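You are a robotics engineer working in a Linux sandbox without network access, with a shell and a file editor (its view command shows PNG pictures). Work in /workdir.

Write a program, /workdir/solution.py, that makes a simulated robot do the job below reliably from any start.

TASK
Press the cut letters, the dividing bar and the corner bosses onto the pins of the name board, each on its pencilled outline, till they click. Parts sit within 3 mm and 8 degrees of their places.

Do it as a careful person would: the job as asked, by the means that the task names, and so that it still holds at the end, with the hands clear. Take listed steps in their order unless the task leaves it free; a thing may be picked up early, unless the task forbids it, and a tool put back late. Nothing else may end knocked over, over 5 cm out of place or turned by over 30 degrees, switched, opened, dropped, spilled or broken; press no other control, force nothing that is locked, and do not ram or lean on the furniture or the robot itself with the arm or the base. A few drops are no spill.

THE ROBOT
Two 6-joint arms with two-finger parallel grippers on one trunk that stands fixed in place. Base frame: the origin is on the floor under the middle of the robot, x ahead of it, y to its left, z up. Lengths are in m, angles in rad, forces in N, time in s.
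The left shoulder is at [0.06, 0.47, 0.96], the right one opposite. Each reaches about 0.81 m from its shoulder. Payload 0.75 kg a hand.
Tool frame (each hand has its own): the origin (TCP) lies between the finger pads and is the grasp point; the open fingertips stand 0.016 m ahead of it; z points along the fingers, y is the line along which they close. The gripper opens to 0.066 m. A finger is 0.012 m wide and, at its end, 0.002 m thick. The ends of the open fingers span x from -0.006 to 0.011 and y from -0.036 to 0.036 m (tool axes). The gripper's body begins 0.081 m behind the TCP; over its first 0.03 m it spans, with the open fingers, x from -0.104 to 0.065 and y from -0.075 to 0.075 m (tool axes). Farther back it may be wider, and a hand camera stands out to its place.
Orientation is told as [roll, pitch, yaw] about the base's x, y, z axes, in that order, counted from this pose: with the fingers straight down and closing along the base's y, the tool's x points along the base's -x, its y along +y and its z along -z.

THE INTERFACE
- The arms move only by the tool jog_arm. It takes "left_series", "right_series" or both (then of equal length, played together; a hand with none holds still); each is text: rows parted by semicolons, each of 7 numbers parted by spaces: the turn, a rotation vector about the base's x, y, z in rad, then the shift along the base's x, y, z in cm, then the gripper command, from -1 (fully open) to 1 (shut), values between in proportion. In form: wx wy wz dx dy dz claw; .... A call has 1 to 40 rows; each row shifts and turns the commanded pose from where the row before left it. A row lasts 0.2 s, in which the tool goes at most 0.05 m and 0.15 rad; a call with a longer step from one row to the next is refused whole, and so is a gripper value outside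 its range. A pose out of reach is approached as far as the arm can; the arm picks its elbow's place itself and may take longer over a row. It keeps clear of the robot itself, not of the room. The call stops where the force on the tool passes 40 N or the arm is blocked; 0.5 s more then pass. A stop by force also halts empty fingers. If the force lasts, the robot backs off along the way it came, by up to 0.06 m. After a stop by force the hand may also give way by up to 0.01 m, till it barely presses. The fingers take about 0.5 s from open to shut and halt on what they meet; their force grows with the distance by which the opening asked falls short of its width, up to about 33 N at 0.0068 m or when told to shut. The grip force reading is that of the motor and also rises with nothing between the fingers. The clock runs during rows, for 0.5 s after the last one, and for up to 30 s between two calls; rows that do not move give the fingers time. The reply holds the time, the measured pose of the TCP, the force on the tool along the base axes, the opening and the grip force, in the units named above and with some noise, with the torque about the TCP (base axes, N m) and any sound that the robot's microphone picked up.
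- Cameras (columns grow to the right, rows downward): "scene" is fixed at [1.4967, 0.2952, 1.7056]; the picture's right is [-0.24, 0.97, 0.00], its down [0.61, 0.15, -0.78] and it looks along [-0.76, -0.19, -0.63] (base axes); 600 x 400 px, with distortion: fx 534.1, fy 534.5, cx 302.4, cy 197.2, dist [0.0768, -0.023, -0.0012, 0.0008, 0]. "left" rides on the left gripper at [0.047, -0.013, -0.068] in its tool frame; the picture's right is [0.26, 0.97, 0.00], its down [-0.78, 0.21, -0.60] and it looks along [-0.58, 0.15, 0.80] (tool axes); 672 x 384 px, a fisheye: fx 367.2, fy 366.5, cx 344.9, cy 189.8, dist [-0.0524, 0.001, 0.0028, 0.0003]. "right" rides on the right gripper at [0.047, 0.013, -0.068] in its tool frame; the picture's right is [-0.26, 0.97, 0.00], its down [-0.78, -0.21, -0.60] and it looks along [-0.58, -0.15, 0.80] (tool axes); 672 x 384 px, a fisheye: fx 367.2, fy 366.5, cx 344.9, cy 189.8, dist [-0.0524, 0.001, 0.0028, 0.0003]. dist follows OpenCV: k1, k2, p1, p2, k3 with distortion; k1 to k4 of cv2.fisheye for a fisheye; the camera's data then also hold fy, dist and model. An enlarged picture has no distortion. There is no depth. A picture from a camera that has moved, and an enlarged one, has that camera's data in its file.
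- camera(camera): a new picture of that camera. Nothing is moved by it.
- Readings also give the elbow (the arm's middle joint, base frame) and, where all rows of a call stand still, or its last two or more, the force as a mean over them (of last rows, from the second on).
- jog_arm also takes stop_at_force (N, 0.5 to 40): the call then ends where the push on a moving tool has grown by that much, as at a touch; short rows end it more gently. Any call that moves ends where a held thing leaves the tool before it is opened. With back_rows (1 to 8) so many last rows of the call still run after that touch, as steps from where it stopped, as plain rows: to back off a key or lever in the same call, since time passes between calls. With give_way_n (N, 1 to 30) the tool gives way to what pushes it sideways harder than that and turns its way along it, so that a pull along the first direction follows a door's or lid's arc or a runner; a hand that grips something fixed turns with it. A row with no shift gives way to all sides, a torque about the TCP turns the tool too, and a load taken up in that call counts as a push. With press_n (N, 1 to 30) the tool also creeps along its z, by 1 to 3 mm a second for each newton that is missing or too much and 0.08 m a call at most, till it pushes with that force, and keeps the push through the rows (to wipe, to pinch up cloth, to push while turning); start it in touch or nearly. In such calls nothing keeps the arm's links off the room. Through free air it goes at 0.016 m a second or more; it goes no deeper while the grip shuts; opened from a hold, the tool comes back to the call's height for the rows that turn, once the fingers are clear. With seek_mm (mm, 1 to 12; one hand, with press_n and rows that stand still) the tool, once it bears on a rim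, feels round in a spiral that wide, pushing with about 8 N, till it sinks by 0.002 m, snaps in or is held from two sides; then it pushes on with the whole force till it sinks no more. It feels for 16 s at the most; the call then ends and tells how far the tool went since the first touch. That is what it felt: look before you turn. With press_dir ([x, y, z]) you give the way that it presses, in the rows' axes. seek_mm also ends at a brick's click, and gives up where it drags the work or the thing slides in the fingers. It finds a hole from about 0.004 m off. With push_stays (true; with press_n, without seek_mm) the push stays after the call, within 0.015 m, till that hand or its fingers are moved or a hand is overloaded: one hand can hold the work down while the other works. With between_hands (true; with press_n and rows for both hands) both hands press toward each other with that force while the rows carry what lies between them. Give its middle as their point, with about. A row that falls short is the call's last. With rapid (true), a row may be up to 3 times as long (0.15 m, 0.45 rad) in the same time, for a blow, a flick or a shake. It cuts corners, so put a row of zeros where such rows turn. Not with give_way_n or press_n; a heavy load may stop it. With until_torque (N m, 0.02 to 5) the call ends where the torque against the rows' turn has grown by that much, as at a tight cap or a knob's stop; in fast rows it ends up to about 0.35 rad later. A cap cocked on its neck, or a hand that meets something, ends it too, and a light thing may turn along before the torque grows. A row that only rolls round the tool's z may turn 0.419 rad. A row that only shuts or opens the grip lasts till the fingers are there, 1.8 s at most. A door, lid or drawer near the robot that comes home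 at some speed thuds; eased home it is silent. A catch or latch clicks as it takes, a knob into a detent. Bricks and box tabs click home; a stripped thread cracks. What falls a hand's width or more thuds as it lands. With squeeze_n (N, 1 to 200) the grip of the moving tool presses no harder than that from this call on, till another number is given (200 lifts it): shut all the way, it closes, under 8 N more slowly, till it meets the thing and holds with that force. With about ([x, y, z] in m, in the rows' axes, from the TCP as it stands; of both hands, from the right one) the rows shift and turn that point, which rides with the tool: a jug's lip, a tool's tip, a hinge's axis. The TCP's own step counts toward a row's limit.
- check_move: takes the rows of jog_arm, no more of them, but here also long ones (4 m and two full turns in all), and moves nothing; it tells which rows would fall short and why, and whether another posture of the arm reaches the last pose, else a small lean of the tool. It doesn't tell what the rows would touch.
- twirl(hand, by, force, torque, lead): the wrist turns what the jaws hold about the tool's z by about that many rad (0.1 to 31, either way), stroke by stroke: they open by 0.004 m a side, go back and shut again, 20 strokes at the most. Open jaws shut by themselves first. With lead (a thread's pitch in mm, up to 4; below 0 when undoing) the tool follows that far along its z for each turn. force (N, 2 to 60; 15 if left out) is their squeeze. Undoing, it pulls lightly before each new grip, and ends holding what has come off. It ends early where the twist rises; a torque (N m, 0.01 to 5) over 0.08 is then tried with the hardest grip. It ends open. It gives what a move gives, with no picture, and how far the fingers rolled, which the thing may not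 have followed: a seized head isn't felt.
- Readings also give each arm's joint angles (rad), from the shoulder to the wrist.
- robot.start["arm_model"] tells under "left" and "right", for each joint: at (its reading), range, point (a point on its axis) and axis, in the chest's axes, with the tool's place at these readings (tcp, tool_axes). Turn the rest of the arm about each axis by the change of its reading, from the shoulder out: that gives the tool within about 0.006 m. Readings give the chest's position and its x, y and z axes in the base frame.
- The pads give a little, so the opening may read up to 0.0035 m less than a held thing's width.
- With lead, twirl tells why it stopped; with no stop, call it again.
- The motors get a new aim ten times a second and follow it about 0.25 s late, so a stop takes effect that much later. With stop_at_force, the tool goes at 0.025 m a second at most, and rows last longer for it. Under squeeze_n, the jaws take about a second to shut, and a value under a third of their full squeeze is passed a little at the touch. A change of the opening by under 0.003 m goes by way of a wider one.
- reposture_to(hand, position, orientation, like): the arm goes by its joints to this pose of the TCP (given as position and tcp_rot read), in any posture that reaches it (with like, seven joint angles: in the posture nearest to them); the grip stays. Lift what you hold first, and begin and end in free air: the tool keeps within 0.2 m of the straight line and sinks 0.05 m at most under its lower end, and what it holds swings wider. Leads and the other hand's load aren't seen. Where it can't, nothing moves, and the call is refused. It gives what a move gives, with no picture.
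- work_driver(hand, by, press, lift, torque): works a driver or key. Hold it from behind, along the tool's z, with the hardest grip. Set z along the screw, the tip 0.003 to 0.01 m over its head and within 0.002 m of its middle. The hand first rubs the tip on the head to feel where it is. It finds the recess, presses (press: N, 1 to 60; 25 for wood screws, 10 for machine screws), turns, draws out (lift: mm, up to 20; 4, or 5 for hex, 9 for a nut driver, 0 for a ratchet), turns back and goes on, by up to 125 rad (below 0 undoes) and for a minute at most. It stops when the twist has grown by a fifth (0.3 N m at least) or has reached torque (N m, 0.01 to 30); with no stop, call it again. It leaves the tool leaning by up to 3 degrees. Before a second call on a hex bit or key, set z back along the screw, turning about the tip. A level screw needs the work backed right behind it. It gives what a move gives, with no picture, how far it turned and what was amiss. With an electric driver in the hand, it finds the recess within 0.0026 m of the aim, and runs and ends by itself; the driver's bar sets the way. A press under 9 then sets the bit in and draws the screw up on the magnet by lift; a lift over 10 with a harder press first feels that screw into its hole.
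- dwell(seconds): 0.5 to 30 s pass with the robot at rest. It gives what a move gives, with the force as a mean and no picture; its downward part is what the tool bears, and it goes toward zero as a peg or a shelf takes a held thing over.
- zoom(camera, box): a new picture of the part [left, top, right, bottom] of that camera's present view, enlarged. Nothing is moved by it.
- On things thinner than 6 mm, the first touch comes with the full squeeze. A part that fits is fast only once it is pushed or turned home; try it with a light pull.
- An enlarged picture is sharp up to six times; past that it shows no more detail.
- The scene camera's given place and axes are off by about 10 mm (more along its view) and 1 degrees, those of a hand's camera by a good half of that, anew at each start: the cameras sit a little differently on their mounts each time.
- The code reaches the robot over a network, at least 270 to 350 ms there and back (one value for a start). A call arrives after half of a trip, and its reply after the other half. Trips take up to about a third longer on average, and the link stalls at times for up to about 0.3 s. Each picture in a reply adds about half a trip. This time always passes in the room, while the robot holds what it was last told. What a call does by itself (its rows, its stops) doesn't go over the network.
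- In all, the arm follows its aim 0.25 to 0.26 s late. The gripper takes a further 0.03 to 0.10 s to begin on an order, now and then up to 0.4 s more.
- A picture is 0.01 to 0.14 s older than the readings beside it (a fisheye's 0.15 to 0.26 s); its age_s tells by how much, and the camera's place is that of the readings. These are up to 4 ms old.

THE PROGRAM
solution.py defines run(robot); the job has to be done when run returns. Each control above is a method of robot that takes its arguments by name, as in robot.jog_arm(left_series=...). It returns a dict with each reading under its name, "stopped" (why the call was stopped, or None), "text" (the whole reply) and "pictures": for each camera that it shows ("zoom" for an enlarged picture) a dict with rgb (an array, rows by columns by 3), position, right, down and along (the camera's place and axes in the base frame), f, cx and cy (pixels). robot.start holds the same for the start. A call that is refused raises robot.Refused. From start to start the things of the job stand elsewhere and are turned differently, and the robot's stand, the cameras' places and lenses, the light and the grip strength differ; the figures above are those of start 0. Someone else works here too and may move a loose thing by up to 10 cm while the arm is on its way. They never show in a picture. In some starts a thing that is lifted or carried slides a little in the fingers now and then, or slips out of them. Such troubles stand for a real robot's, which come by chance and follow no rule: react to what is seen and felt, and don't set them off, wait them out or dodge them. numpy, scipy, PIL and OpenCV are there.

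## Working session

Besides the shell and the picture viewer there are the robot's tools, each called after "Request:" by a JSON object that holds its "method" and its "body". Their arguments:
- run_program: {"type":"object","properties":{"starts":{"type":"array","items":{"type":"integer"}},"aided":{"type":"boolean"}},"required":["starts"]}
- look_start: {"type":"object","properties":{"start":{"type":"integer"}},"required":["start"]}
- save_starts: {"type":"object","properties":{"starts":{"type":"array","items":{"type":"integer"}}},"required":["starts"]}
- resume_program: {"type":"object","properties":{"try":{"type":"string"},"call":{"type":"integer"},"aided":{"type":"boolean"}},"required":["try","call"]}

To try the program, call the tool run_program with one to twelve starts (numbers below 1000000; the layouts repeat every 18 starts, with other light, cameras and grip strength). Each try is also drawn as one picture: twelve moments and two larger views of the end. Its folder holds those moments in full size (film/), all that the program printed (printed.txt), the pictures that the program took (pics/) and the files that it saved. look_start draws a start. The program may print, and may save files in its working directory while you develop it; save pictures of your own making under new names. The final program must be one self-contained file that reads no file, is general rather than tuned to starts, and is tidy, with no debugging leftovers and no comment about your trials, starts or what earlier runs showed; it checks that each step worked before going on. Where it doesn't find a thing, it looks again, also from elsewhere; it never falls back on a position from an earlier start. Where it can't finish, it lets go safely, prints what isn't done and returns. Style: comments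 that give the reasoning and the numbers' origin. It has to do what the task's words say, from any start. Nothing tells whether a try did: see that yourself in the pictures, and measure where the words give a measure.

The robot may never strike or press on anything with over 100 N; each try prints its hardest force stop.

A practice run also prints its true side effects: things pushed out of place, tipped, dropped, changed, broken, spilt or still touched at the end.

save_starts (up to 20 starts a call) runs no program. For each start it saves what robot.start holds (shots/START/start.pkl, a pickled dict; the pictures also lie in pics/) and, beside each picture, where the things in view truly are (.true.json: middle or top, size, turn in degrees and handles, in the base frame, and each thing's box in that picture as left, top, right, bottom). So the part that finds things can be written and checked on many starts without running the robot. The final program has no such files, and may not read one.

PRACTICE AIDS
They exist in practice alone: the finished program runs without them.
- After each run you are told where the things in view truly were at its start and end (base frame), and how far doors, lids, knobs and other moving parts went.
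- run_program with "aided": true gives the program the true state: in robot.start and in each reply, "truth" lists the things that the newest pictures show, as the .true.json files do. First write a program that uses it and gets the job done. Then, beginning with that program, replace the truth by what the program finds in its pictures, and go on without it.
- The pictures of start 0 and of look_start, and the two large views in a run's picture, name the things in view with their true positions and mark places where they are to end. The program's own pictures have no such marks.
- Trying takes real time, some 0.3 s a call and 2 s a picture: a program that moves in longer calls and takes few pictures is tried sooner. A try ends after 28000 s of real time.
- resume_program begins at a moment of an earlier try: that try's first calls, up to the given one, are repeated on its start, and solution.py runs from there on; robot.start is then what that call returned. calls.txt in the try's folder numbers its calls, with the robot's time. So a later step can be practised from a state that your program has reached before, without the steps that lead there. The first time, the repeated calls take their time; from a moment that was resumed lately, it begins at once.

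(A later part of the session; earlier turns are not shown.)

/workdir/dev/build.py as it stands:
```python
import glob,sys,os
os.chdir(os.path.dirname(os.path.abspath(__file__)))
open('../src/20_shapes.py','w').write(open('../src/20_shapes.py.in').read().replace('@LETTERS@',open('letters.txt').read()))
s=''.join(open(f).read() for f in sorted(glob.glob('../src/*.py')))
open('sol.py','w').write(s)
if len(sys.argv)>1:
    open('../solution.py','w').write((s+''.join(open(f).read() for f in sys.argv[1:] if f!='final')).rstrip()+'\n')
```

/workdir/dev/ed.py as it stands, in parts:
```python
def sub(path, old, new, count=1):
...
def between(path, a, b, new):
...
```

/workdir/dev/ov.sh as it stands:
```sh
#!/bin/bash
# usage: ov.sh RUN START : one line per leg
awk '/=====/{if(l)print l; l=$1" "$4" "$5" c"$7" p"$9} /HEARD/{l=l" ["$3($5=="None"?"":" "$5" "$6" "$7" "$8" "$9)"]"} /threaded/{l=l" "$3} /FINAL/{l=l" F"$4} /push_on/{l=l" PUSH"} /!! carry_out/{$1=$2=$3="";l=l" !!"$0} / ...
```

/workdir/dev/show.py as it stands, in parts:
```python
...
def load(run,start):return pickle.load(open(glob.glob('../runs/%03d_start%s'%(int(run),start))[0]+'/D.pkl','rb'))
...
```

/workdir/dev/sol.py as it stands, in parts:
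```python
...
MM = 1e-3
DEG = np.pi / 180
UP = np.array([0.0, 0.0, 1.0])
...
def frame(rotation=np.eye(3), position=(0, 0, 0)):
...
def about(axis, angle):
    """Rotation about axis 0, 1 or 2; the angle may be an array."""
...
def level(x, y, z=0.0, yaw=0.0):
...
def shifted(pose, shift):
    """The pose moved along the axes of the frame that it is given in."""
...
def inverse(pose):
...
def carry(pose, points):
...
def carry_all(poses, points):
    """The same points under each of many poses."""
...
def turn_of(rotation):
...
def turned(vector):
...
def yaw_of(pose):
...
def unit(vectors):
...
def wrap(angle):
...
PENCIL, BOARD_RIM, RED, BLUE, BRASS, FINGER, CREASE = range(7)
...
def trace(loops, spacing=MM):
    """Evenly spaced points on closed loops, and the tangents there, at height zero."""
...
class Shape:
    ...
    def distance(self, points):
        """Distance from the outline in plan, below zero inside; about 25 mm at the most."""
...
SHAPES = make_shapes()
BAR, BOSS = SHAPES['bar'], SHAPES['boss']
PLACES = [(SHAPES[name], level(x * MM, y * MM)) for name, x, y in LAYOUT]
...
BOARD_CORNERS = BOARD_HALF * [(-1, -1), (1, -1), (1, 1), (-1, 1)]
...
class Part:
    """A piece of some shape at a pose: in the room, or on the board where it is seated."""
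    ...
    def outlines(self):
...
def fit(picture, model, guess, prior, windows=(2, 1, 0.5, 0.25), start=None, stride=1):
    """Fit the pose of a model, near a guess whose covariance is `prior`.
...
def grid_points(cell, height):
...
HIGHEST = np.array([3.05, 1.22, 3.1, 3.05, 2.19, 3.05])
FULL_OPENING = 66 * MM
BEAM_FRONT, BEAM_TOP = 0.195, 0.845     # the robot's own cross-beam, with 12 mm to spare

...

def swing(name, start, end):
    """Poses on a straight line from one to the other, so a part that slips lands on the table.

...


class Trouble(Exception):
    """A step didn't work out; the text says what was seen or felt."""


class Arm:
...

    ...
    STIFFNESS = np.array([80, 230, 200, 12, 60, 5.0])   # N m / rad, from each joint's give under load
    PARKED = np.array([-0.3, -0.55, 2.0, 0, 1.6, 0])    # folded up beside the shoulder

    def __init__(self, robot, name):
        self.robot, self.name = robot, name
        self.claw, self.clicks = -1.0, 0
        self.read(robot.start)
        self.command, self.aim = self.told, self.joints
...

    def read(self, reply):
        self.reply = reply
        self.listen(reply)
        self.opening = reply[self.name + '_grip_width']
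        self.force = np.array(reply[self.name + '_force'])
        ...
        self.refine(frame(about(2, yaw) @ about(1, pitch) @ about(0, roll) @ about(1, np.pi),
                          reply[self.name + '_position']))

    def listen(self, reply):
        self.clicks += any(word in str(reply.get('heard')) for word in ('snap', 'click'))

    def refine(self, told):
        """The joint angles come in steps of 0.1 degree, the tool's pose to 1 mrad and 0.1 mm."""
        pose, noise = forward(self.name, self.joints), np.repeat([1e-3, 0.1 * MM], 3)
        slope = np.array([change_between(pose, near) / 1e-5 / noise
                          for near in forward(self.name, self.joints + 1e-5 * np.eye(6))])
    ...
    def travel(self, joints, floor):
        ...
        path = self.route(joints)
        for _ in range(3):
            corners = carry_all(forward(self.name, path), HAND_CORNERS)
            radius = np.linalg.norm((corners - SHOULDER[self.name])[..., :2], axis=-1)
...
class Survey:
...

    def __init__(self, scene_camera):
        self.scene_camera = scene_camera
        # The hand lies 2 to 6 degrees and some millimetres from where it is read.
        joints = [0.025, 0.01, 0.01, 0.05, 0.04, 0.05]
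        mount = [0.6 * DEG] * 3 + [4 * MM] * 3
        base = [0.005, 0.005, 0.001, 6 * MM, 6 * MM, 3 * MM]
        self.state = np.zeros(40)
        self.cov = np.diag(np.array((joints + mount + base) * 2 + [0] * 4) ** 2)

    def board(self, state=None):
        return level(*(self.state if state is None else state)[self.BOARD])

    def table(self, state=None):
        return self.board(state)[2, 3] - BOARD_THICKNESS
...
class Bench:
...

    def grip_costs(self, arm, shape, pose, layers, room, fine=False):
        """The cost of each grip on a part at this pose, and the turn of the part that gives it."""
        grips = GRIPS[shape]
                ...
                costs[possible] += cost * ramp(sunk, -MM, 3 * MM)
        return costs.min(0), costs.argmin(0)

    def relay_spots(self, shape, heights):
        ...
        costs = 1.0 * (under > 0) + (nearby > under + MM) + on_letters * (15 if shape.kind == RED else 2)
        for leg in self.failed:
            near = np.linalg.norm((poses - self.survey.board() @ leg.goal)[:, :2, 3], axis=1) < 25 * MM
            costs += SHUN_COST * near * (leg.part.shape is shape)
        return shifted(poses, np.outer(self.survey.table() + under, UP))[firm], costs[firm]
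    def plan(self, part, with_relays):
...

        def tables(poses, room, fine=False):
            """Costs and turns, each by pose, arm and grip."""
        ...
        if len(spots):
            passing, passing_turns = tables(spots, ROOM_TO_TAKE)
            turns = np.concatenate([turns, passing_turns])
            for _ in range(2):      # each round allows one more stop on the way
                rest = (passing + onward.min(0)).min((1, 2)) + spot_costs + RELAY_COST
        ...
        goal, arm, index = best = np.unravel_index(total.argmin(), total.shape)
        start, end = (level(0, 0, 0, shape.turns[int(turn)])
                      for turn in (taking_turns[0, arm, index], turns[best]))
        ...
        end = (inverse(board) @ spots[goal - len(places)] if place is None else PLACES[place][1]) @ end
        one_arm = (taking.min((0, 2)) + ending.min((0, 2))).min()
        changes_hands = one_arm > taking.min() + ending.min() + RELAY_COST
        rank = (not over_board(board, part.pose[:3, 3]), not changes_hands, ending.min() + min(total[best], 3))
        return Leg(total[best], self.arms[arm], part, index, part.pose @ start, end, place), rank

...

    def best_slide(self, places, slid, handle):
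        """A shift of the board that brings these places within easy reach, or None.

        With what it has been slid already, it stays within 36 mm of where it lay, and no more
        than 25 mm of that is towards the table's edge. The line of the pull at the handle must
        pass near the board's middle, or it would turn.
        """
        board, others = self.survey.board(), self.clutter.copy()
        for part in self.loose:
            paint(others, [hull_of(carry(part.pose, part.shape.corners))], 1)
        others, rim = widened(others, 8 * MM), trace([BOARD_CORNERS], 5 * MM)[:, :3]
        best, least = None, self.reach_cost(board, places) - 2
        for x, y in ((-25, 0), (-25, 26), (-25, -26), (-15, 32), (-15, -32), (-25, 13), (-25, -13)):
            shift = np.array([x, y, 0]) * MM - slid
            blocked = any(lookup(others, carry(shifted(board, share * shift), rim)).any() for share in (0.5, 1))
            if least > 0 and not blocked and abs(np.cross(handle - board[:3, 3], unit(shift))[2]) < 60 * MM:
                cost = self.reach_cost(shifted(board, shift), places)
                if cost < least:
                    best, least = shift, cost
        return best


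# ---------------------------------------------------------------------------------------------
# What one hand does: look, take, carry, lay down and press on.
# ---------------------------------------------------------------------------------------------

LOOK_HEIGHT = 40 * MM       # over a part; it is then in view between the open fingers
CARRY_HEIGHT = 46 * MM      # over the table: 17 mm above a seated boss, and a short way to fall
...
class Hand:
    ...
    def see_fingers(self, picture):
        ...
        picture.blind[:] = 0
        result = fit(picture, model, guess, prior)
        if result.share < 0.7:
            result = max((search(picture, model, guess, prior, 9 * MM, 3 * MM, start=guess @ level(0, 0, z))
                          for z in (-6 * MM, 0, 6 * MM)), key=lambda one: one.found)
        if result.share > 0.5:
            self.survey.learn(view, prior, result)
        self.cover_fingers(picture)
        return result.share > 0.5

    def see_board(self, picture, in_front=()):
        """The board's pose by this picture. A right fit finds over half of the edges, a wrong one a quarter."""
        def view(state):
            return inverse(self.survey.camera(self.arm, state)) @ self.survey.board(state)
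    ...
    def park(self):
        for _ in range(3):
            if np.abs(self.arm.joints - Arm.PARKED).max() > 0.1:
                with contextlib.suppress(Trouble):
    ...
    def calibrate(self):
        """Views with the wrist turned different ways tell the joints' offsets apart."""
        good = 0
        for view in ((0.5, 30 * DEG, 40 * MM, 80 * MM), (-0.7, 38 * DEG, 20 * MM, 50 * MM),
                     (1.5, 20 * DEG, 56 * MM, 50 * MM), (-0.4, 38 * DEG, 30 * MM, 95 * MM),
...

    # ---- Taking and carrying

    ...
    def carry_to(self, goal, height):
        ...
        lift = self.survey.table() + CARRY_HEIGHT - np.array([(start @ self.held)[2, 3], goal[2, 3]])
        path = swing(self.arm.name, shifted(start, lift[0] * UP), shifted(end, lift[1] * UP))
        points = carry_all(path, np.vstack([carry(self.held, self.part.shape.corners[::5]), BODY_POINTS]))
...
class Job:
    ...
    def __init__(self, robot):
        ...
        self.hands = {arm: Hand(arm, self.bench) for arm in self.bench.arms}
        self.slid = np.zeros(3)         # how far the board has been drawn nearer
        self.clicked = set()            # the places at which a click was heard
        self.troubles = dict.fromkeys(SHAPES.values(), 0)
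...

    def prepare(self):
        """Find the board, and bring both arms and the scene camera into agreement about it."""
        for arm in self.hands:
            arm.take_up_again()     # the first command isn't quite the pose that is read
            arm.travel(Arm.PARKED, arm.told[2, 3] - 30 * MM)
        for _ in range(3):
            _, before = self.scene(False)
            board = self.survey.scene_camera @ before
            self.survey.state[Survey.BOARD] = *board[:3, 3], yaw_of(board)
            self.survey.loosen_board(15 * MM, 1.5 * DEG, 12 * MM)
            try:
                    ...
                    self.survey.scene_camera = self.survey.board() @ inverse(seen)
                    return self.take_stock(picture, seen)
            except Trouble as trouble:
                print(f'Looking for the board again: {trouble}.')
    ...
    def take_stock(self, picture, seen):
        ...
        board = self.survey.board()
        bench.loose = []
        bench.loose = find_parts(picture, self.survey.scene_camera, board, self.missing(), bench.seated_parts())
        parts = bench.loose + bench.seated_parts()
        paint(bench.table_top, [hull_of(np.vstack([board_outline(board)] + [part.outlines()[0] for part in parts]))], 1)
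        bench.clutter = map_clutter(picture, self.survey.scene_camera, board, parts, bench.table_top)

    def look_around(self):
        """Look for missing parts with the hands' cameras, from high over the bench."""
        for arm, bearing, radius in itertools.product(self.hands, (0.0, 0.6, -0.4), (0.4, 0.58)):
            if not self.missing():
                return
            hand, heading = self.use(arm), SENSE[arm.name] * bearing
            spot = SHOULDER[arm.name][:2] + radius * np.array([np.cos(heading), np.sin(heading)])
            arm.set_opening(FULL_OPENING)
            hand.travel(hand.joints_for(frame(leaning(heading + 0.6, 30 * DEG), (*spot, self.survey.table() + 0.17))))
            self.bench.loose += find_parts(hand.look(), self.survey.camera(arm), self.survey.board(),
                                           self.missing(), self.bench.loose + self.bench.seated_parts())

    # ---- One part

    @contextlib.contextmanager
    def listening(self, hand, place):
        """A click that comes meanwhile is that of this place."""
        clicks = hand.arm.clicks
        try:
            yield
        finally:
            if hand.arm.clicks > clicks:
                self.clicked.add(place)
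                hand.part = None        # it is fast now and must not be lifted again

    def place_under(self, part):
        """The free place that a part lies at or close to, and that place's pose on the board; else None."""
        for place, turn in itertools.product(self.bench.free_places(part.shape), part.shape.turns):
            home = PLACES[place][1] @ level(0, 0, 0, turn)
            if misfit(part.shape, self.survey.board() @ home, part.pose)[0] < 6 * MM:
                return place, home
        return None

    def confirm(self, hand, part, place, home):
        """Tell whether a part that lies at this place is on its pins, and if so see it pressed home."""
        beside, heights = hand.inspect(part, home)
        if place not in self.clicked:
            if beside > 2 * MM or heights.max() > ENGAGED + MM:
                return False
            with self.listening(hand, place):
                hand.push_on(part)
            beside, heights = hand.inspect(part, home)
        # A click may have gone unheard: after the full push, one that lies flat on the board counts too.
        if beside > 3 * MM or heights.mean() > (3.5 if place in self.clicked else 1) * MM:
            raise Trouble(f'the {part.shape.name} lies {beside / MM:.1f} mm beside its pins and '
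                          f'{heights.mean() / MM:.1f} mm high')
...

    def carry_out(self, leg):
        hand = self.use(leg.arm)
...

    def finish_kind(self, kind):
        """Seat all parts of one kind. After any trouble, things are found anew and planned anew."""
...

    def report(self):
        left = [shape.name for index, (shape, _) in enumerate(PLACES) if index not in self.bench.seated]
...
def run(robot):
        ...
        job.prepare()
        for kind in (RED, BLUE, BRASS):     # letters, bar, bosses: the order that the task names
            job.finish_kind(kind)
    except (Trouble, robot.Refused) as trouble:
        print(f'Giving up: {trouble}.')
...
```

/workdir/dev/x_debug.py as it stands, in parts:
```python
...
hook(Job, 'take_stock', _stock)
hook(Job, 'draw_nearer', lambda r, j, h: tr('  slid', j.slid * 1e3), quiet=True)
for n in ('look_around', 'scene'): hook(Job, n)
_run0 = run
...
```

```bash
cd /workdir; cp -r src dev/src_019; cd dev; cat > e20.py <<'E'
from ed import *
# --- swing
between(A,'def swing(name, start, end):','class Trouble','''def swing(name, start, end, hub):
    """Poses from one to the other that keep a part level and over the table, in case it slips.

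    The hand turns about the upright only, and never through pointing straight out, where the wrist
    roll ends. Pointing back it reaches less far, so there the straight way bends towards the hub, a
    spot on the table close to the arm.
    """
    ends = shifted(np.array([start, end]), -SHOULDER[name])
    bearings = np.arctan2(ends[:, 1, 3], ends[:, 0, 3])
    sideways = (np.arctan2(ends[:, 0, 1], -ends[:, 1, 1]) - bearings) % (2 * np.pi)
    rest = turn_of(start[:3, :3].T @ about(2, -np.diff(sideways + bearings)[0]) @ end[:3, :3])
    shares = np.linspace(0, 1, 150)
    line = np.linspace(*ends[:, :3, 3], len(shares))
    spots = line + shares[:, None, None] * (hub - SHOULDER[name] - line) * (1, 1, 0)
    headings = np.arctan2(spots[..., 1], spots[..., 0]) + np.interp(shares, (0, 1), sideways)
    rotation = about(2, headings - headings[0, 0]) @ start[:3, :3] @ turned(np.outer(shares, rest))
    wrist = (spots - rotation[..., 2] * HAND) * (1, 1, 0)
    radius = np.linalg.norm(wrist, axis=-1)
    excess = np.maximum(radius - radius[0, [0, -1]].max(initial=WRIST_REACH), 0)
    poses = frame(rotation, SHOULDER[name] + spots - excess[..., None] * unit(wrist))
    poses = poses[excess.argmin(0), np.arange(len(shares))]
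    # A row is 20 mm long or turns by 0.08 rad.
    rows = np.cumsum(np.maximum(np.linalg.norm(np.diff(poses[:, :3, 3], axis=0), axis=1) / 0.02,
                                np.abs(wrap(np.diff(yaw_of(poses)))) / 0.08))
    return poses[np.unique(np.r_[0, np.flatnonzero(np.diff(np.floor(rows))) + 1, len(rows)])]


def parking(name, eye):
    """Folded up beside the shoulder, and turned inwards if it would hide the bench from this eye."""
    joints = np.array([(waist, -0.55, 2.0, 0, 1.6, 0) for waist in (0, 0.5, 1.0, 1.3, 1.6)])
    rays = carry_all(forward(name, joints), HAND_CORNERS) - eye
    behind = eye + rays * (BEAM_TOP - 0.1 - eye[2]) / np.minimum(rays[..., 2:], -MM)
    hidden = (behind[..., 0] > BEAM_FRONT + 0.13) & (np.abs(behind[..., 1]) < 0.75)
    return joints[hidden.sum(1).argmin()]


''')
sub(A,"FULL_OPENING = 66 * MM\n","WRIST_REACH = 0.575     # from the shoulder, with the elbow still 25 degrees from straight\nFULL_OPENING = 66 * MM\n")
sub(A,"    PARKED = np.array([-0.3, -0.55, 2.0, 0, 1.6, 0])    # folded up beside the shoulder\n","")
sub(A,"        self.claw, self.clicks = -1.0, 0\n","        self.claw, self.clicks, self.pops = -1.0, 0, []\n        self.parked = parking(name, np.array(robot.start['pictures']['scene']['position']))\n")
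sub(A,"        self.reply = reply\n        self.listen(reply)\n","        self.reply = reply\n")
sub(A,"""                          reply[self.name + '_position']))
""","""                          reply[self.name + '_position']))
        self.listen(reply)
""")
between(A,"    def listen(self, reply):","    def refine",'''    def listen(self, reply):
        """A part snaps as it catches on its pins, and pops if it is prised loose again."""
        heard = str(reply.get('heard'))
        self.clicks += heard.count('snap') + heard.count('click') - heard.count('pop')
        self.pops += [self.told[:3, 3]] * heard.count('pop')

''')
# --- survey reset
between(U,"    def __init__(self, scene_camera):","    def board(self",'''    def __init__(self, scene_camera):
        self.scene_camera = scene_camera
        self.forget()

    def forget(self):
        """Begin anew. The hand lies 2 to 6 degrees and some millimetres from where it is read."""
        joints = [0.025, 0.01, 0.01, 0.05, 0.04, 0.05]
        mount = [0.6 * DEG] * 3 + [4 * MM] * 3
        base = [0.005, 0.005, 0.001, 6 * MM, 6 * MM, 3 * MM]
        self.state = np.zeros(40)
        self.cov = np.diag(np.array((joints + mount + base) * 2 + [0] * 4) ** 2)

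''')
# --- hand
between(H,"        result = fit(picture, model, guess, prior)\n        if result.share < 0.7:","    def see_board",'''        result = max((search(picture, model, guess, prior, 9 * MM, 3 * MM, start=guess @ level(0, 0, z))
                      for z in (-6 * MM, 0, 6 * MM)), key=lambda one: one.found)
        self.cover_fingers(picture)
        if result.share < 0.85:     # three of the four long edges can be matched from a wrong place
            return False
        self.survey.learn(view, prior, result)
        self.cover_fingers(picture)
        return True

''')
between(H,"        good = 0\n","    # ---- Taking",'''        fingers = boards = 0
        for view in ((0.5, 30 * DEG, 40 * MM, 80 * MM), (-0.7, 38 * DEG, 20 * MM, 50 * MM),
                     (1.5, 20 * DEG, 56 * MM, 50 * MM), (-0.4, 38 * DEG, 30 * MM, 95 * MM),
                     (0.9, 38 * DEG, 50 * MM, 30 * MM), (-1.3, 25 * DEG, 40 * MM, 30 * MM)):
            try:
                picture = self.view_board(*view)
                fingers += self.see_fingers(picture)
                if fingers:
                    self.see_board(picture)
                    boards += 1
            except Trouble as trouble:
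                print(f'Looking from elsewhere: {trouble}.')
            if fingers >= 2 and boards >= 3:
                return
        raise Trouble(f'the {self.arm.name} arm could not be calibrated')

''')
sub(H,"Arm.PARKED","self.arm.parked",2)
sub(H,"path = swing(self.arm.name, shifted(start, lift[0] * UP), shifted(end, lift[1] * UP))","path = swing(self.arm.name, shifted(start, lift[0] * UP), shifted(end, lift[1] * UP),\n                     self.bench.hub(self.arm))")
# --- bench
sub(P,"    def grip_costs(self",'''    def hub(self, arm):
        """The spot closest to the arm that is 25 mm inside the known table top."""
        spots = grid_points(5 * MM, 0.0)
        spots = spots[lookup(widened(1 - self.table_top, 25 * MM), spots) == 0]
        return spots[np.linalg.norm(spots - SHOULDER[arm.name], axis=1).argmin()]

    def grip_costs(self''')
between(P,"    def best_slide(self",None,'''    def best_slide(self, places, slid, handle):
        """A shift of the board that brings these places within easy reach, or None.

        It is put no more than 33 mm from where it lay, and 23 mm towards the table's edge. Pressing
        makes it creep on by a millimetre a part, so from 37 mm it is drawn back. The line of the
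        pull at the handle must pass near the board's middle, or it would turn.
        """
        board, others = self.survey.board(), self.clutter.copy()
        for part in self.loose:
            paint(others, [hull_of(carry(part.pose, part.shape.corners))], 1)
        others, rim = widened(others, 8 * MM), trace([BOARD_CORNERS], 5 * MM)[:, :3]
        aims = [np.array([x, y, 0]) * MM for x, y in ((-23, 0), (-23, 23), (-23, -23), (-14, 30), (-14, -30),
                                                      (-23, 12), (-23, -12))]
        best, least = None, self.reach_cost(board, places) - 2
        if np.linalg.norm(slid) > 37 * MM:
            best = 31 * MM * unit(slid) - slid
            least = self.reach_cost(shifted(board, best), places) - 2
        for shift in aims - slid:
            blocked = any(lookup(others, carry(shifted(board, share * shift), rim)).any() for share in (0.5, 1))
            if least > 0 and not blocked and abs(np.cross(handle - board[:3, 3], shift)[2]) < 60 * MM * 33 * MM:
                cost = self.reach_cost(shifted(board, shift), places)
                if cost < least:
                    best, least = shift, cost
        return best


''')
# --- job
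sub(J,"""        self.slid = np.zeros(3)         # how far the board has been drawn nearer
""","""        self.first_seen = None          # the board's pose at the outset, in the scene camera's frame
""")
between(J,"    def prepare(self):","        for _ in range(3):\n            _, before",'''    def prepare(self):
        for arm in self.hands:
            arm.take_up_again()     # the first command isn't quite the pose that is read
            arm.travel(arm.parked, arm.told[2, 3] - 30 * MM)
        self.measure_all()

    def measure_all(self):
        """Find the board, and bring both arms and the scene camera into agreement about it."""
''')
sub(J,"""            board = self.survey.scene_camera @ before
""","""            board = self.survey.scene_camera @ before
            self.survey.forget()
""")
sub(J,"""                    return self.take_stock(picture, seen)
""","""                    self.first_seen = seen if self.first_seen is None else self.first_seen
                    return self.take_stock(picture, seen)
""")
between(J,"        bench.loose = []\n        bench.loose = find_parts","    # ---- One part",'''        bench.loose = []
        bench.loose = find_parts(picture, self.survey.scene_camera, board, self.missing(), bench.seated_parts())
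        self.look_around()
        parts = bench.loose + bench.seated_parts()
        paint(bench.table_top, [hull_of(np.vstack([board_outline(board)] + [part.outlines()[0] for part in parts]))], 1)
        bench.clutter = map_clutter(picture, self.survey.scene_camera, board, parts, bench.table_top)

    def look_around(self):
        """Look for missing parts with the hands' cameras, from high over the bench.

        The hands stay between the shoulders' lines, since furniture may stand at the table's ends.
        """
        for arm, bearing, radius in itertools.product(self.hands, (0.05, 0.7), (0.42, 0.58)):
            if all(self.troubles[shape] >= self.MOST_TROUBLES for shape in self.missing()):
                return
            hand, heading = self.use(arm), SENSE[arm.name] * bearing
            spot = SHOULDER[arm.name][:2] + radius * np.array([np.cos(heading), np.sin(heading)])
            pose = frame(leaning(heading - SENSE[arm.name] * 0.5, 30 * DEG), (*spot, self.survey.table() + 0.17))
            arm.set_opening(FULL_OPENING)
            with contextlib.suppress(Trouble):
                hand.travel(hand.joints_for(pose))
                self.bench.loose += find_parts(hand.look(True), self.survey.camera(arm), self.survey.board(),
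                                               self.missing(), self.bench.loose + self.bench.seated_parts())

''')
between(J,"        clicks = hand.arm.clicks\n        with self.listening(hand, place):\n            for _ in range(2)","    def carry_out",'''        clicks = hand.arm.clicks
        with self.listening(hand, place):
            for _ in range(2):
                if hand.thread_on(home) or hand.arm.clicks > clicks:
                    break
                hand.rise(14 * MM)
            else:
                raise Trouble(f'the {part.shape.name} did not go onto its pins')
            if hand.arm.clicks == clicks:
                hand.press(carry(hand.tool(), PINCH), MOST_PRESS)
            if hand.arm.clicks > clicks and part.shape is not BOSS:
                self.draw_nearer(hand, place)
            hand.release()
        part.pose = self.survey.board() @ home
        if not self.confirm(hand, part, place, home):
            raise Trouble(f'the {part.shape.name} is not on its pins')

    def draw_nearer(self, hand, done):
        """Where far places are barely in reach, slide the board by the part that has just clicked."""
        start, board = hand.tool(), self.survey.board()
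        places = [place for index, place in enumerate(PLACES) if index not in (done, *self.bench.seated)]
        slid = (board - self.survey.scene_camera @ self.first_seen)[:3, 3] * (1, 1, 0)
        shift = self.bench.best_slide(places, slid, start[:3, 3])
        if shift is not None:
            hand.arm.glide(hand.joints_for(shifted(start, shift - MM * UP)), 3 * MM)
            self.survey.move_board(shifted(board, (hand.tool() - start)[:3, 3]), 3 * MM, 2 * DEG)

''')
between(J,"    def finish_kind(self, kind):","    def report",'''    def doubt_popped(self):
        """After a pop that no click has made up for, the parts around it count as loose again."""
        bench = self.bench
        pops = [arm.pops.pop() for arm in self.hands for _ in range(len(arm.pops))]
        if sum(arm.clicks for arm in self.hands) < len(bench.seated):
            for place, part in zip(list(bench.seated), bench.seated_parts()):
                if any(part.shape.distance(carry(inverse(part.pose), [pop]))[0] < 45 * MM for pop in pops):
                    del bench.seated[place]
                    self.clicked.discard(place)
                    bench.loose.append(part)

    def finish(self, kinds):
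        """Seat all parts of these kinds. After any trouble, things are found anew and planned anew."""
        setbacks = 0
        for _ in range(80):
            self.doubt_popped()
            shapes = [shape for shape, count in self.troubles.items()
                      if shape.kind in kinds and count < self.MOST_TROUBLES and self.bench.free_places(shape)]
            if not shapes:
                return
            parts = [part for part in self.bench.loose if part.shape in shapes]
            leg = self.bench.next_leg(parts) if parts else None
            if leg is None or leg.cost > NO_GOOD:
                print('Looking again: a part is missing or out of reach.')
                for shape in shapes:
                    self.troubles[shape] += 2
            elif self.attempt(leg):
                setbacks = 0
                continue
            setbacks += 1
            if setbacks % 3 == 0:       # so many in a row suggest that an arm is measured wrongly
                self.measure_all()
            else:
                self.take_stock(*self.scene(True))

''')
sub(J,"""        for kind in (RED, BLUE, BRASS):     # letters, bar, bosses: the order that the task names
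            job.finish_kind(kind)
""","""        for kinds in ({RED}, {RED, BLUE}, {RED, BLUE, BRASS}):      # letters, bar, bosses, as the task names them
            job.finish(kinds)
""")
sub('x_debug.py',"hook(Job, 'draw_nearer', lambda r, j, h: tr('  slid', j.slid * 1e3), quiet=True)","hook(Job, 'draw_nearer', lambda r, j, h, d: tr('  board off', (j.survey.board() - j.survey.scene_camera @ j.first_seen)[:2, 3] * 1e3), quiet=True)\nhook(Bench, 'best_slide', lambda r, *a: r is None or tr('  slid', r * 1e3), quiet=True)")
sub('x_debug.py',"for n in ('look_around', 'scene'): hook(Job, n)","for n in ('scene', 'measure_all'): hook(Job, n)\nhook(Job, 'look_around', before=lambda j: 'MISSING %s' % [s.name for s in j.missing()] if j.missing() else '')")
sub('ov.sh','/look_around/','/MISSING/')
E
python3 e20.py; python3 build.py x_debug.py; grep -n "def distance" -A12 ../src/20_shapes.py.in; cat x_bar.py
cat > p6.py <<'E'
import pickle,sys,time
from sol import *
np.set_printoptions(suppress=True,linewidth=200,precision=2)
class A:
    def __init__(s,n):s.name=n
for e in [(1.2,.2,1.4),(.03,.85,1.38),(.48,-.72,1.71),(.61,.08,1.87),(.7,-.67,1.39),(.03,-.85,1.38),(.3,.9,1.4)]:print(e,[parking(n,np.array(e))[0] for n in SENSE])
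for n in eval(sys.argv[1]):
    B,F,H,_,top=pickle.load(open('maps/map%d.pkl'%n,'rb'));t0=time.time()
    sv=Survey(None);sv.state[sv.BOARD]=*B[:3,3],yaw_of(B);b=Bench(sv,[A('left'),A('right')])
    b.loose=[Part(SHAPES[k],p) for k,p in F];b.clutter=np.float32(H);b.table_top=np.float32(top);o='';slid=np.zeros(3)
    depth=ndimage.distance_transform_edt(top)-ndimage.distance_transform_edt(1-b.table_top)
    for kind in (RED,BLUE,BRASS):
        for it in range(30):
            parts=[p for p in b.loose if p.shape.kind==kind]
            if not parts:break
            leg=b.next_leg(parts);sh=leg.part.shape
            if leg.cost>NO_GOOD:o+=' FAIL:'+sh.name;b.loose.remove(leg.part);continue
            a,z=leg.start@leg.grip,sv.board()@leg.goal@leg.grip;a[2,3]=z[2,3]=.786
            path=swing(leg.arm.name,a,z,b.hub(leg.arm));assert np.allclose(path[0],a) and np.allclose(path[-1],z,atol=1e-6)
            q=sv.joints_for(leg.arm,path);d=lookup(depth,(path@inverse(leg.grip))[:,:3,3])
            x=''
            if d.min()<min(d[0],d[-1],15)-3:x+='{out %.0f}'%d.min()
            if np.abs(np.diff(q,axis=0)).max()>.25 or (q<LOWEST).any() or (q>HIGHEST).any():x+='{jump %.2f}'%np.abs(np.diff(q,axis=0)).max()
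            if len(path)>45:x+='{n%d}'%len(path)
            if leg.place is None:
                leg.part.pose=sv.board()@leg.goal;o+=' %s:%s>%.0f%s'%(leg.arm.name[0],sh.name,leg.cost,'TBL'[round(leg.goal[2,3]/.012)+1])+x
            else:
                q=sv.joints_for(leg.arm,sv.board()@leg.goal@leg.grip)
                b.loose.remove(leg.part);b.seated[leg.place]=Part(sh,leg.goal);o+=' %s:%s=%.0f'%(leg.arm.name[0],sh.name,leg.cost)+('(e%.1f)'%q[2] if q[2]<1.05 else '')+x
                if kind!=BRASS:
                    s=b.best_slide([p for i,p in enumerate(PLACES) if i not in b.seated],slid,(sv.board()@leg.goal@leg.grip)[:3,3])
                    if s is not None:slid+=s;sv.move_board(shifted(sv.board(),s),0,0);o+=' SLIDE%s'%(s[:2]*1e3)
    print(n,o,'%.0fs'%(time.time()-t0),flush=True)
E
(python3 p6.py "range(18,27)" > /tmp/a1 2>&1 &  python3 p6.py "range(27,36)" > /tmp/a2 2>&1; wait); cat /tmp/a1; tail -n +8 /tmp/a2
```

```text
86:    def distance(self, points):
87-        """Distance from the outline in plan, below zero inside; about 25 mm at the most."""
88-        cell = np.int32((points[..., :2] + self.half) / self.CELL + 0.5)
89-        rows, columns = self.distances.shape
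90-        return self.distances[np.clip(cell[..., 1], 0, rows - 1),
91-                              np.clip(cell[..., 0], 0, columns - 1)]
92-
93-    def hides(self, points, eye, margin=0.7 * MM):
94-        """Which of the points lie behind the part, seen from the eye (all in the part's frame)."""
95-        hidden = np.zeros(len(points), bool)
96-        for height in np.linspace(0, self.height, 7):
97-            share = (height - points[:, 2]) / (eye[2] - points[:, 2])
98-            crossing = points + (eye - points) * share[:, None]

_fk = Job.finish_kind
Job.finish_kind = lambda j, kind: None if kind == RED else _fk(j, kind)
(1.2, 0.2, 1.4) [np.float64(0.0), np.float64(0.0)]
(0.03, 0.85, 1.38) [np.float64(1.6), np.float64(0.0)]
(0.48, -0.72, 1.71) [np.float64(0.0), np.float64(0.0)]
(0.61, 0.08, 1.87) [np.float64(0.0), np.float64(0.0)]
(0.7, -0.67, 1.39) [np.float64(0.0), np.float64(0.0)]
(0.03, -0.85, 1.38) [np.float64(0.0), np.float64(1.6)]
(0.3, 0.9, 1.4) [np.float64(0.5), np.float64(0.0)]
18  r:ni>7B l:ni=1{out 1}{n58} SLIDE[-23.  12.] r:aa>8B{n76} l:aa=1{out -18}{n63} l:la=0 l:ya=1 l:o=2(e0.9){out -28}{n59} r:da=2(e1.0) l:na=6(e0.9){out -48}{n64} r:o>12B{n71} l:o=3(e0.9){out -40}{n65} r:bar=7(e0.8){out -26} r:boss=0 l:boss=0 l:boss=0{out -29}{n67} r:boss=1(e1.0) 9s
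19  r:aa>6T r:ni>8T{n67} l:o=0 r:o>6T l:la=0{n60} l:o=1 l:aa=1 l:ya>6T{n56} l:ya=0 l:na=2 SLIDE[-23.  23.] l:ni=2 r:da>7T l:da=2 r:bar>5T l:bar=0{n63} l:boss=0 l:boss=0 l:boss=0{n55} l:boss=9(e0.7){n71} 15s
20  r:ni>6T r:aa>7T{n78} r:da>7T l:o=0 r:o=0 l:la=1 l:ya=1 l:aa=1 l:na=2 SLIDE[-14.  30.] l:da=3{n61} l:ni=3 r:bar>5T l:bar=0 l:boss=0 l:boss=0 r:boss=0 l:boss=3(e0.9) 17s
21  l:la=0 l:o=0 l:ya=0 l:o=1 l:na=1 r:aa>6T l:aa=1 r:da=5(e0.9) l:ni=3 r:bar>5T l:bar=0 l:boss=0 l:boss=0 l:boss=0 r:boss=1(e1.0){n48} 13s
22  r:ni>8B{n64} l:ni=1{n58} SLIDE[-23.  12.] r:aa>8B l:aa=1 r:da>10T{n46} l:o=0 r:o>7B l:o=1(e1.0) l:ya=1 l:la>6T l:la=0 l:na>8T l:na=2(e1.0){out 10}{n49} l:da>12T l:da=6(e0.9) r:bar>6T l:bar=1{out -4}{n66} SLIDE[  0. -35.] l:boss=0 r:boss=0 l:boss=0 r:boss=3(e0.9){n54} 17s
23  r:aa>7B l:aa=1 r:ni>8B l:ni=1 l:o=0 l:la=0 l:ya=1{n62} l:na=2 r:o=5(e0.8) r:da=3(e1.0) r:bar=8(e0.8){out -12}{n60} l:boss=0 r:boss=0 l:boss=0{n55} r:boss=1{n47} 12s
24  r:ni>7B l:ni=1 SLIDE[-23.  12.] l:o=0 r:o=0 l:la=0 l:ya=1 l:aa=2 l:na=4(e0.9){n61} r:da>8T{n58} l:da=2 r:bar>6T l:bar=0{n69} l:boss=0 r:boss=0{n51} l:boss=0 r:boss=2(e1.0) 11s
25  r:o=6(e0.8) SLIDE[-23. -12.] r:da>7B l:da=1 l:o=0 l:ya=0{n59} l:na=1 r:aa=1 r:ni>8T r:ni=1 l:la=2(e1.0) r:bar=5(e0.8) l:boss=0 l:boss=0 r:boss=0 r:boss=1{n56} 10s
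26  r:aa>7B{n50} l:aa=1 SLIDE[-23. -12.] r:ni>8B l:ni=1 r:o=0 l:la=0 l:ya=1 l:o=1 l:na>7T l:na=2{n50} r:da=4(e1.0) r:bar>8B l:bar=0 l:boss=0 r:boss=0 l:boss=0 r:boss=1(e1.0) 11s
27  r:ni>7T r:aa>7B l:aa=1 l:la=0{n57} SLIDE[-23.  12.] l:o=0 r:o>6B{n49} l:o=0 l:ya=1 l:na=2{n66} r:da=7(e0.8) l:ni>8T{out 4}{n49} l:ni=2 r:bar>6T l:bar=1{n70} l:boss=0 r:boss=0 l:boss=0 r:boss=3(e0.9){n49} 16s
28  r:aa>6T l:o=0 r:o=0 l:la=1 l:ya=1 l:aa=1{n63} l:da=1 l:na=1{n62} l:ni=4{n47} r:bar>5T l:bar=0 l:boss=0 l:boss=0 r:boss=0 r:boss=2(e1.0){n60} 8s
29  r:aa>8B{out -13}{n66} l:aa=1{n53} SLIDE[-23. -23.] r:ni>8B l:ni=1 l:la=0 l:o=1 r:o=1{n65} l:na=2 l:ya>6T l:ya=1 r:da=6(e0.8) r:bar>9L{n62} l:bar=0 l:boss=0 r:boss=0 l:boss=0 r:boss=4(e0.9) 10s
30  r:aa>6T l:la=0 l:o=0{n57} r:o>5T l:o=0 l:ya=1 l:aa=1 l:na=1 r:da=3(e0.9) l:ni=3{n47} r:bar>5T l:bar=0 l:boss=0 l:boss=0 r:boss=0 r:boss=5 16s
31  r:aa>7B{n52} l:aa=1{n52} SLIDE[-23. -23.] r:ni>7B{n58} l:ni=1 l:o=0 l:la=0 l:ya=1{n56} r:da=1{out 7}{n66} l:na=2 r:o=4(e0.9){n66} r:bar=6(e1.0){out -36}{n62} l:boss=0 r:boss=0 l:boss=0 r:boss=1 8s
32  r:o=0 l:la=0 l:na=1{n68} l:o=1 l:ya=1 l:da=1 r:ni>7T l:aa=1{n61} l:ni=2 r:bar>5T l:bar=0{n65} l:boss=0 r:boss=0 l:boss=0 r:boss=1(e1.0) 8s
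33  r:ni>8B l:ni=1 SLIDE[-23.  23.] r:aa>7T r:da>12B l:da=5(e0.9){n68} l:o=0 r:o>8B l:o=1(e1.0) l:la=0 l:ya>6T l:ya=0 l:aa=2(e1.0){n70} l:na>8T l:na=3(e1.0){n60} r:bar>7T l:bar=1{out 3}{n65} SLIDE[  0. -46.] l:boss=0 r:boss=0 l:boss=1 r:boss=3(e0.9) 13s
34  r:aa>6T l:o=0 r:o>5T l:o=0 l:la=0 l:ya=1{n57} l:aa=1 SLIDE[-23. -12.] r:ni>8T l:na=2 l:da=2 l:ni=2 r:bar>5T l:bar=0{n67} l:boss=0 l:boss=0 r:boss=0 r:boss=4(e0.9) 15s
35  l:o=0{n49} l:la=0 l:o=0 l:ya=0 l:da=1 l:na=1 l:aa=5 l:ni=7 r:bar>5T l:bar=0 l:boss=0 l:boss=0 r:boss=0 l:boss=1 11s
```

```bash
cd /workdir/dev; cat > e21.py <<'E'
from ed import *
sub(A,"""    spot on the table close to the arm.
""","""    spot on the table close to the arm. Only if that isn't enough is the hand set more upright.
""")
sub(A,"""    poses = frame(rotation, SHOULDER[name] + spots - excess[..., None] * unit(wrist))
    poses = poses[excess.argmin(0), np.arange(len(shares))]
""","""    best = excess.argmin(0), np.arange(len(shares))
    upright = turned(np.cross(unit(wrist[best]), UP) * excess[best][:, None] / (0.9 * HAND))
    poses = frame(upright @ rotation[best], SHOULDER[name] + spots[best])
""")
sub(P,'''"""The cost of each grip on a part at this pose, and the turn of the part that gives it."""''','''"""The cost and the wrist roll of holding a part at this pose, by turn of the part and by grip."""''')
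sub(P,"return costs.min(0), costs.argmin(0)","return costs, joints[..., 5]")
between(P,"        def tables(poses","        for leg in self.failed:\n            if leg.part.shape is shape:\n                alike",'''        def table(poses, room, fine=False):
            """Costs by pose, arm and grip."""
            return np.array([[self.grip_costs(arm, shape, pose, layers, room, fine)[0].min(0) for arm in self.arms]
                             for pose in poses], np.float32)

        homes = [board @ PLACES[place][1] for place in places]
        taking, ending = table([part.pose], ROOM_TO_TAKE), table(homes, ROOM_TO_LEAVE, True)
''')
sub(P,"""            passing, passing_turns = tables(spots, ROOM_TO_TAKE)
            turns = np.concatenate([turns, passing_turns])
""","""            passing = table(spots, ROOM_TO_TAKE)
""")
between(P,"        start, end = (level(0, 0, 0, shape.turns","        one_arm =",'''        place, end = places[goal] if goal < len(places) else None, [*homes, *spots][goal]
        # A part that looks the same when turned is taken and put so that the wrist rolls little.
        (first, first_roll), (last, last_roll) = (
            np.array(self.grip_costs(self.arms[arm], shape, *where))[..., index] for where in (
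                (part.pose, layers, ROOM_TO_TAKE),
                (end, layers, ROOM_TO_TAKE) if place is None else (end, layers, ROOM_TO_LEAVE, True)))
        pairs = first[:, None] + last + 0.4 * np.abs(first_roll[:, None] - last_roll)
        start, end = (pose @ level(0, 0, 0, shape.turns[turn]) for pose, turn in zip(
            (part.pose, inverse(board) @ end), np.unravel_index(pairs.argmin(), pairs.shape)))
''')
sub(P,"part, index, part.pose @ start, end, place), rank","part, index, start, end, place), rank")
sub(J,"if any(part.shape.distance(carry(inverse(part.pose), [pop]))[0] < 45 * MM for pop in pops):","corners = carry(part.pose, part.shape.outline[:, :3])\n                if any(np.linalg.norm(corners - pop, axis=1).min() < 60 * MM for pop in pops):")
open('x_bar.py','w').write('''
_fk = Job.finish
Job.finish = lambda j, kinds: _fk(j, kinds - {RED})
''')
E
python3 e21.py; python3 build.py x_debug.py; sed -i 's/^for e in .*$//; s/if len(path)>45/if max(tilt_of(p@inverse(leg.grip)) for p in path)>.05:x+="{tilt %.0f}"%(max(tilt_of(p@inverse(leg.grip)) for p in path)\/DEG)\n            if len(path)>45/' p6.py
(python3 p6.py "range(18,27)" > /tmp/a1 2>&1 &  python3 p6.py "range(27,36)" > /tmp/a2 2>&1; wait); cat /tmp/a1 /tmp/a2
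```

```text
18  r:ni>7B l:ni=1{tilt 4}{n58} SLIDE[-23.  12.] r:aa>8B{n76} l:aa=1{tilt 14}{n63} l:la=0 l:ya=1 l:o=2(e0.9){tilt 14}{n59} r:da=2(e1.0) l:na=6(e0.9){tilt 18}{n64} r:o>12B{n71} l:o=3(e0.9){tilt 18}{n65} r:bar=7(e0.8) r:boss=0 l:boss=0 l:boss=0 r:boss=1(e1.0) 9s
19  r:aa>6T r:ni>8T{tilt 4}{n67} l:o=0 r:o>6T l:la=0{n60} l:o=1 l:aa=1 l:ya>6T{n56} l:ya=0 l:na=2 SLIDE[-23.  23.] l:ni=2 r:da>7T l:da=2 r:bar>5T l:bar=0{n63} l:boss=0 l:boss=0 l:boss=0 l:boss=9(e0.7) 14s
20  r:ni>6T r:aa>7T{n78} r:da>7T l:o=0 r:o=0 l:la=1 l:ya=1 l:aa=1 l:na=2 SLIDE[-14.  30.] l:da=3{n61} l:ni=3 r:bar>5T l:bar=0 l:boss=0 l:boss=0 r:boss=0 l:boss=3(e0.9) 17s
21  l:la=0 l:o=0 l:ya=0 l:o=1 l:na=1 r:aa>6T l:aa=1 r:da=5(e0.9) l:ni=3 r:bar>5T l:bar=0 l:boss=0 l:boss=0 l:boss=0 r:boss=1(e1.0) 12s
22  r:ni>8B{n64} l:ni=1{n58} SLIDE[-23.  12.] r:aa>8B l:aa=1 r:da>10T{n46} l:o=0 r:o>7B l:o=1(e1.0) l:ya=1 l:la>6T l:la=0 l:na>8T l:na=2(e1.0){out 10}{n49} l:da>12T l:da=6(e0.9) r:bar>6T l:bar=1{out -4}{n66} SLIDE[  0. -35.] l:boss=0 r:boss=0 l:boss=0 r:boss=3(e0.9) 19s
23  r:aa>7B l:aa=1 r:ni>8B l:ni=1 l:o=0 l:la=0 l:ya=1{n62} l:na=2 r:o=5(e0.8) r:da=3(e1.0) r:bar=8(e0.8){out -12}{n60} l:boss=0 r:boss=0 l:boss=0 r:boss=1 12s
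24  r:ni>7B l:ni=1 SLIDE[-23.  12.] l:o=0 r:o=0 l:la=0 l:ya=1 l:aa=2 l:na=4(e0.9){n61} r:da>8T{n58} l:da=2 r:bar>6T l:bar=0{n69} l:boss=0 r:boss=0 l:boss=0 r:boss=2(e1.0) 12s
25  r:o=6(e0.8) SLIDE[-23. -12.] r:da>7B l:da=1 l:o=0 l:ya=0{n59} l:na=1 r:aa=1 r:ni>8T r:ni=1 l:la=2(e1.0) r:bar=5(e0.8){tilt 3} l:boss=0 l:boss=0 r:boss=0 r:boss=1 11s
26  r:aa>7B{n50} l:aa=1 SLIDE[-23. -12.] r:ni>8B l:ni=1 r:o=0 l:la=0 l:ya=1 l:o=1 l:na>7T l:na=2{n50} r:da=4(e1.0) r:bar>8B l:bar=0 l:boss=0 r:boss=0 l:boss=0 r:boss=1(e1.0) 12s
27  r:ni>7T r:aa>7B l:aa=1 l:la=0{n57} SLIDE[-23.  12.] l:o=0 r:o>6B{n49} l:o=0 l:ya=1 l:na=2{n66} r:da=7(e0.8) l:ni>8T{out 4}{n49} l:ni=2 r:bar>6T l:bar=1{n70} l:boss=0 r:boss=0 l:boss=0 r:boss=3(e0.9) 16s
28  r:aa>6T l:o=0 r:o=0 l:la=1 l:ya=1 l:aa=1{n63} l:da=1 l:na=1{n62} l:ni=4{n47} r:bar>5T l:bar=0 l:boss=0 l:boss=0 r:boss=0 r:boss=2(e1.0) 8s
29  r:aa>8B{out 9}{tilt 6}{n66} l:aa=1{n53} SLIDE[-23. -23.] r:ni>8B l:ni=1 l:la=0 l:o=1 r:o=1{n65} l:na=2 l:ya>6T l:ya=1 r:da=6(e0.8) r:bar>9L{n62} l:bar=0 l:boss=0 r:boss=0 l:boss=0 r:boss=4(e0.9) 10s
30  r:aa>6T l:la=0 l:o=0 r:o>5T l:o=0 l:ya=1 l:aa=1 l:na=1 r:da=3(e0.9) l:ni=3{n47} r:bar>5T l:bar=0 l:boss=0 l:boss=0 r:boss=0 r:boss=5 15s
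31  r:aa>7B{n52} l:aa=1{n52} SLIDE[-23. -23.] r:ni>7B{n58} l:ni=1 l:o=0 l:la=0 l:ya=1{n56} r:da=1{out 9}{n66} l:na=2 r:o=4(e0.9){n66} r:bar=6(e1.0){out -34}{n62} l:boss=0 r:boss=0 l:boss=0 r:boss=1 8s
32  r:o=0 l:la=0 l:na=1{n68} l:o=1{tilt 5} l:ya=1 l:da=1 r:ni>7T l:aa=1{n61} l:ni=2 r:bar>5T l:bar=0{n65} l:boss=0 r:boss=0 l:boss=0 r:boss=1(e1.0) 9s
33  r:ni>8B l:ni=1 SLIDE[-23.  23.] r:aa>7T r:da>12B l:da=5(e0.9){n68} l:o=0 r:o>8B l:o=1(e1.0) l:la=0 l:ya>6T l:ya=0 l:aa=2(e1.0){n70} l:na>8T l:na=3(e1.0){n60} r:bar>7T l:bar=1{out 3}{n65} SLIDE[  0. -46.] l:boss=0 r:boss=0 l:boss=1 r:boss=3(e0.9) 13s
34  r:aa>6T l:o=0 r:o>5T l:o=0 l:la=0 l:ya=1{n57} l:aa=1 SLIDE[-23. -12.] r:ni>8T l:na=2 l:da=2 l:ni=2 r:bar>5T l:bar=0{n67} l:boss=0 l:boss=0 r:boss=0 r:boss=4(e0.9) 16s
35  l:o=0 l:la=0 l:o=0 l:ya=0 l:da=1 l:na=1 l:aa=5 l:ni=7 r:bar>5T l:bar=0 l:boss=0 l:boss=0 r:boss=0 l:boss=1 12s
```

```bash
cd /workdir/dev; cat > e22.py <<'E'
from ed import *
sub(A,"def swing(name, start, end, hub):\n    \"\"\"Poses from one to the other that keep a part level and over the table, in case it slips.\n",
 "def swing(name, start, end, middle, hub):\n    \"\"\"Tool poses that keep a part level, and its middle (tool frame) over the table, in case it slips.\n")
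sub(A,"ends = shifted(np.array([start, end]), -SHOULDER[name])","ends = shifted(np.array([start, end]) @ frame(position=middle), -SHOULDER[name])")
sub(A,"wrist = (spots - rotation[..., 2] * HAND) * (1, 1, 0)","wrist = (spots - rotation @ (middle + HAND * UP)) * (1, 1, 0)")
sub(A,"poses = frame(upright @ rotation[best], SHOULDER[name] + spots[best])","poses = frame(upright @ rotation[best], SHOULDER[name] + spots[best]) @ frame(position=-middle)")
sub(H,"                     self.bench.hub(self.arm))","                     self.held[:3, 3], self.bench.hub(self.arm))")
sub('p6.py',"a,z,b.hub(leg.arm))","a,z,inverse(leg.grip)[:3,3],b.hub(leg.arm))")
E
python3 e22.py; python3 build.py x_debug.py
(python3 p6.py "range(18,27)" > /tmp/a1 2>&1 &  python3 p6.py "range(27,36)" > /tmp/a2 2>&1; wait); cat /tmp/a1 /tmp/a2 | tr ' ' '\n' | tr '\n' ' ' | grep -o "[a-z:]*[>=][^ ]*{\(out\|jump\|tilt\)[^}]*}[^ ]*\|Error.*\|FAIL[^ ]*" | tr '\n' ' '; wc -l /tmp/a1 /tmp/a2
```

```text
l:ni=1{tilt 8}{n58} l:aa=1{tilt 14}{n63} l:o=2(e0.9){tilt 17}{n60} l:na=6(e0.9){tilt 23}{n64} l:o=3(e0.9){tilt 21}{n65} r:ni>8T{tilt 3}{n66} l:na=2(e1.0){tilt 5}{n49} l:bar=1{tilt 8}{n67} r:bar=8(e0.8){tilt 5}{n60} r:bar=5(e0.8){tilt 3} r:aa>8B{tilt 13}{n66} r:o=1{tilt 3}{n65} r:da=1{tilt 6}{n69} r:o=4(e0.9){tilt 4}{n67} r:bar=6(e1.0){tilt 20}{n72} l:o=1{tilt 5}    9 /tmp/a1
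   9 /tmp/a2
  18 total
```

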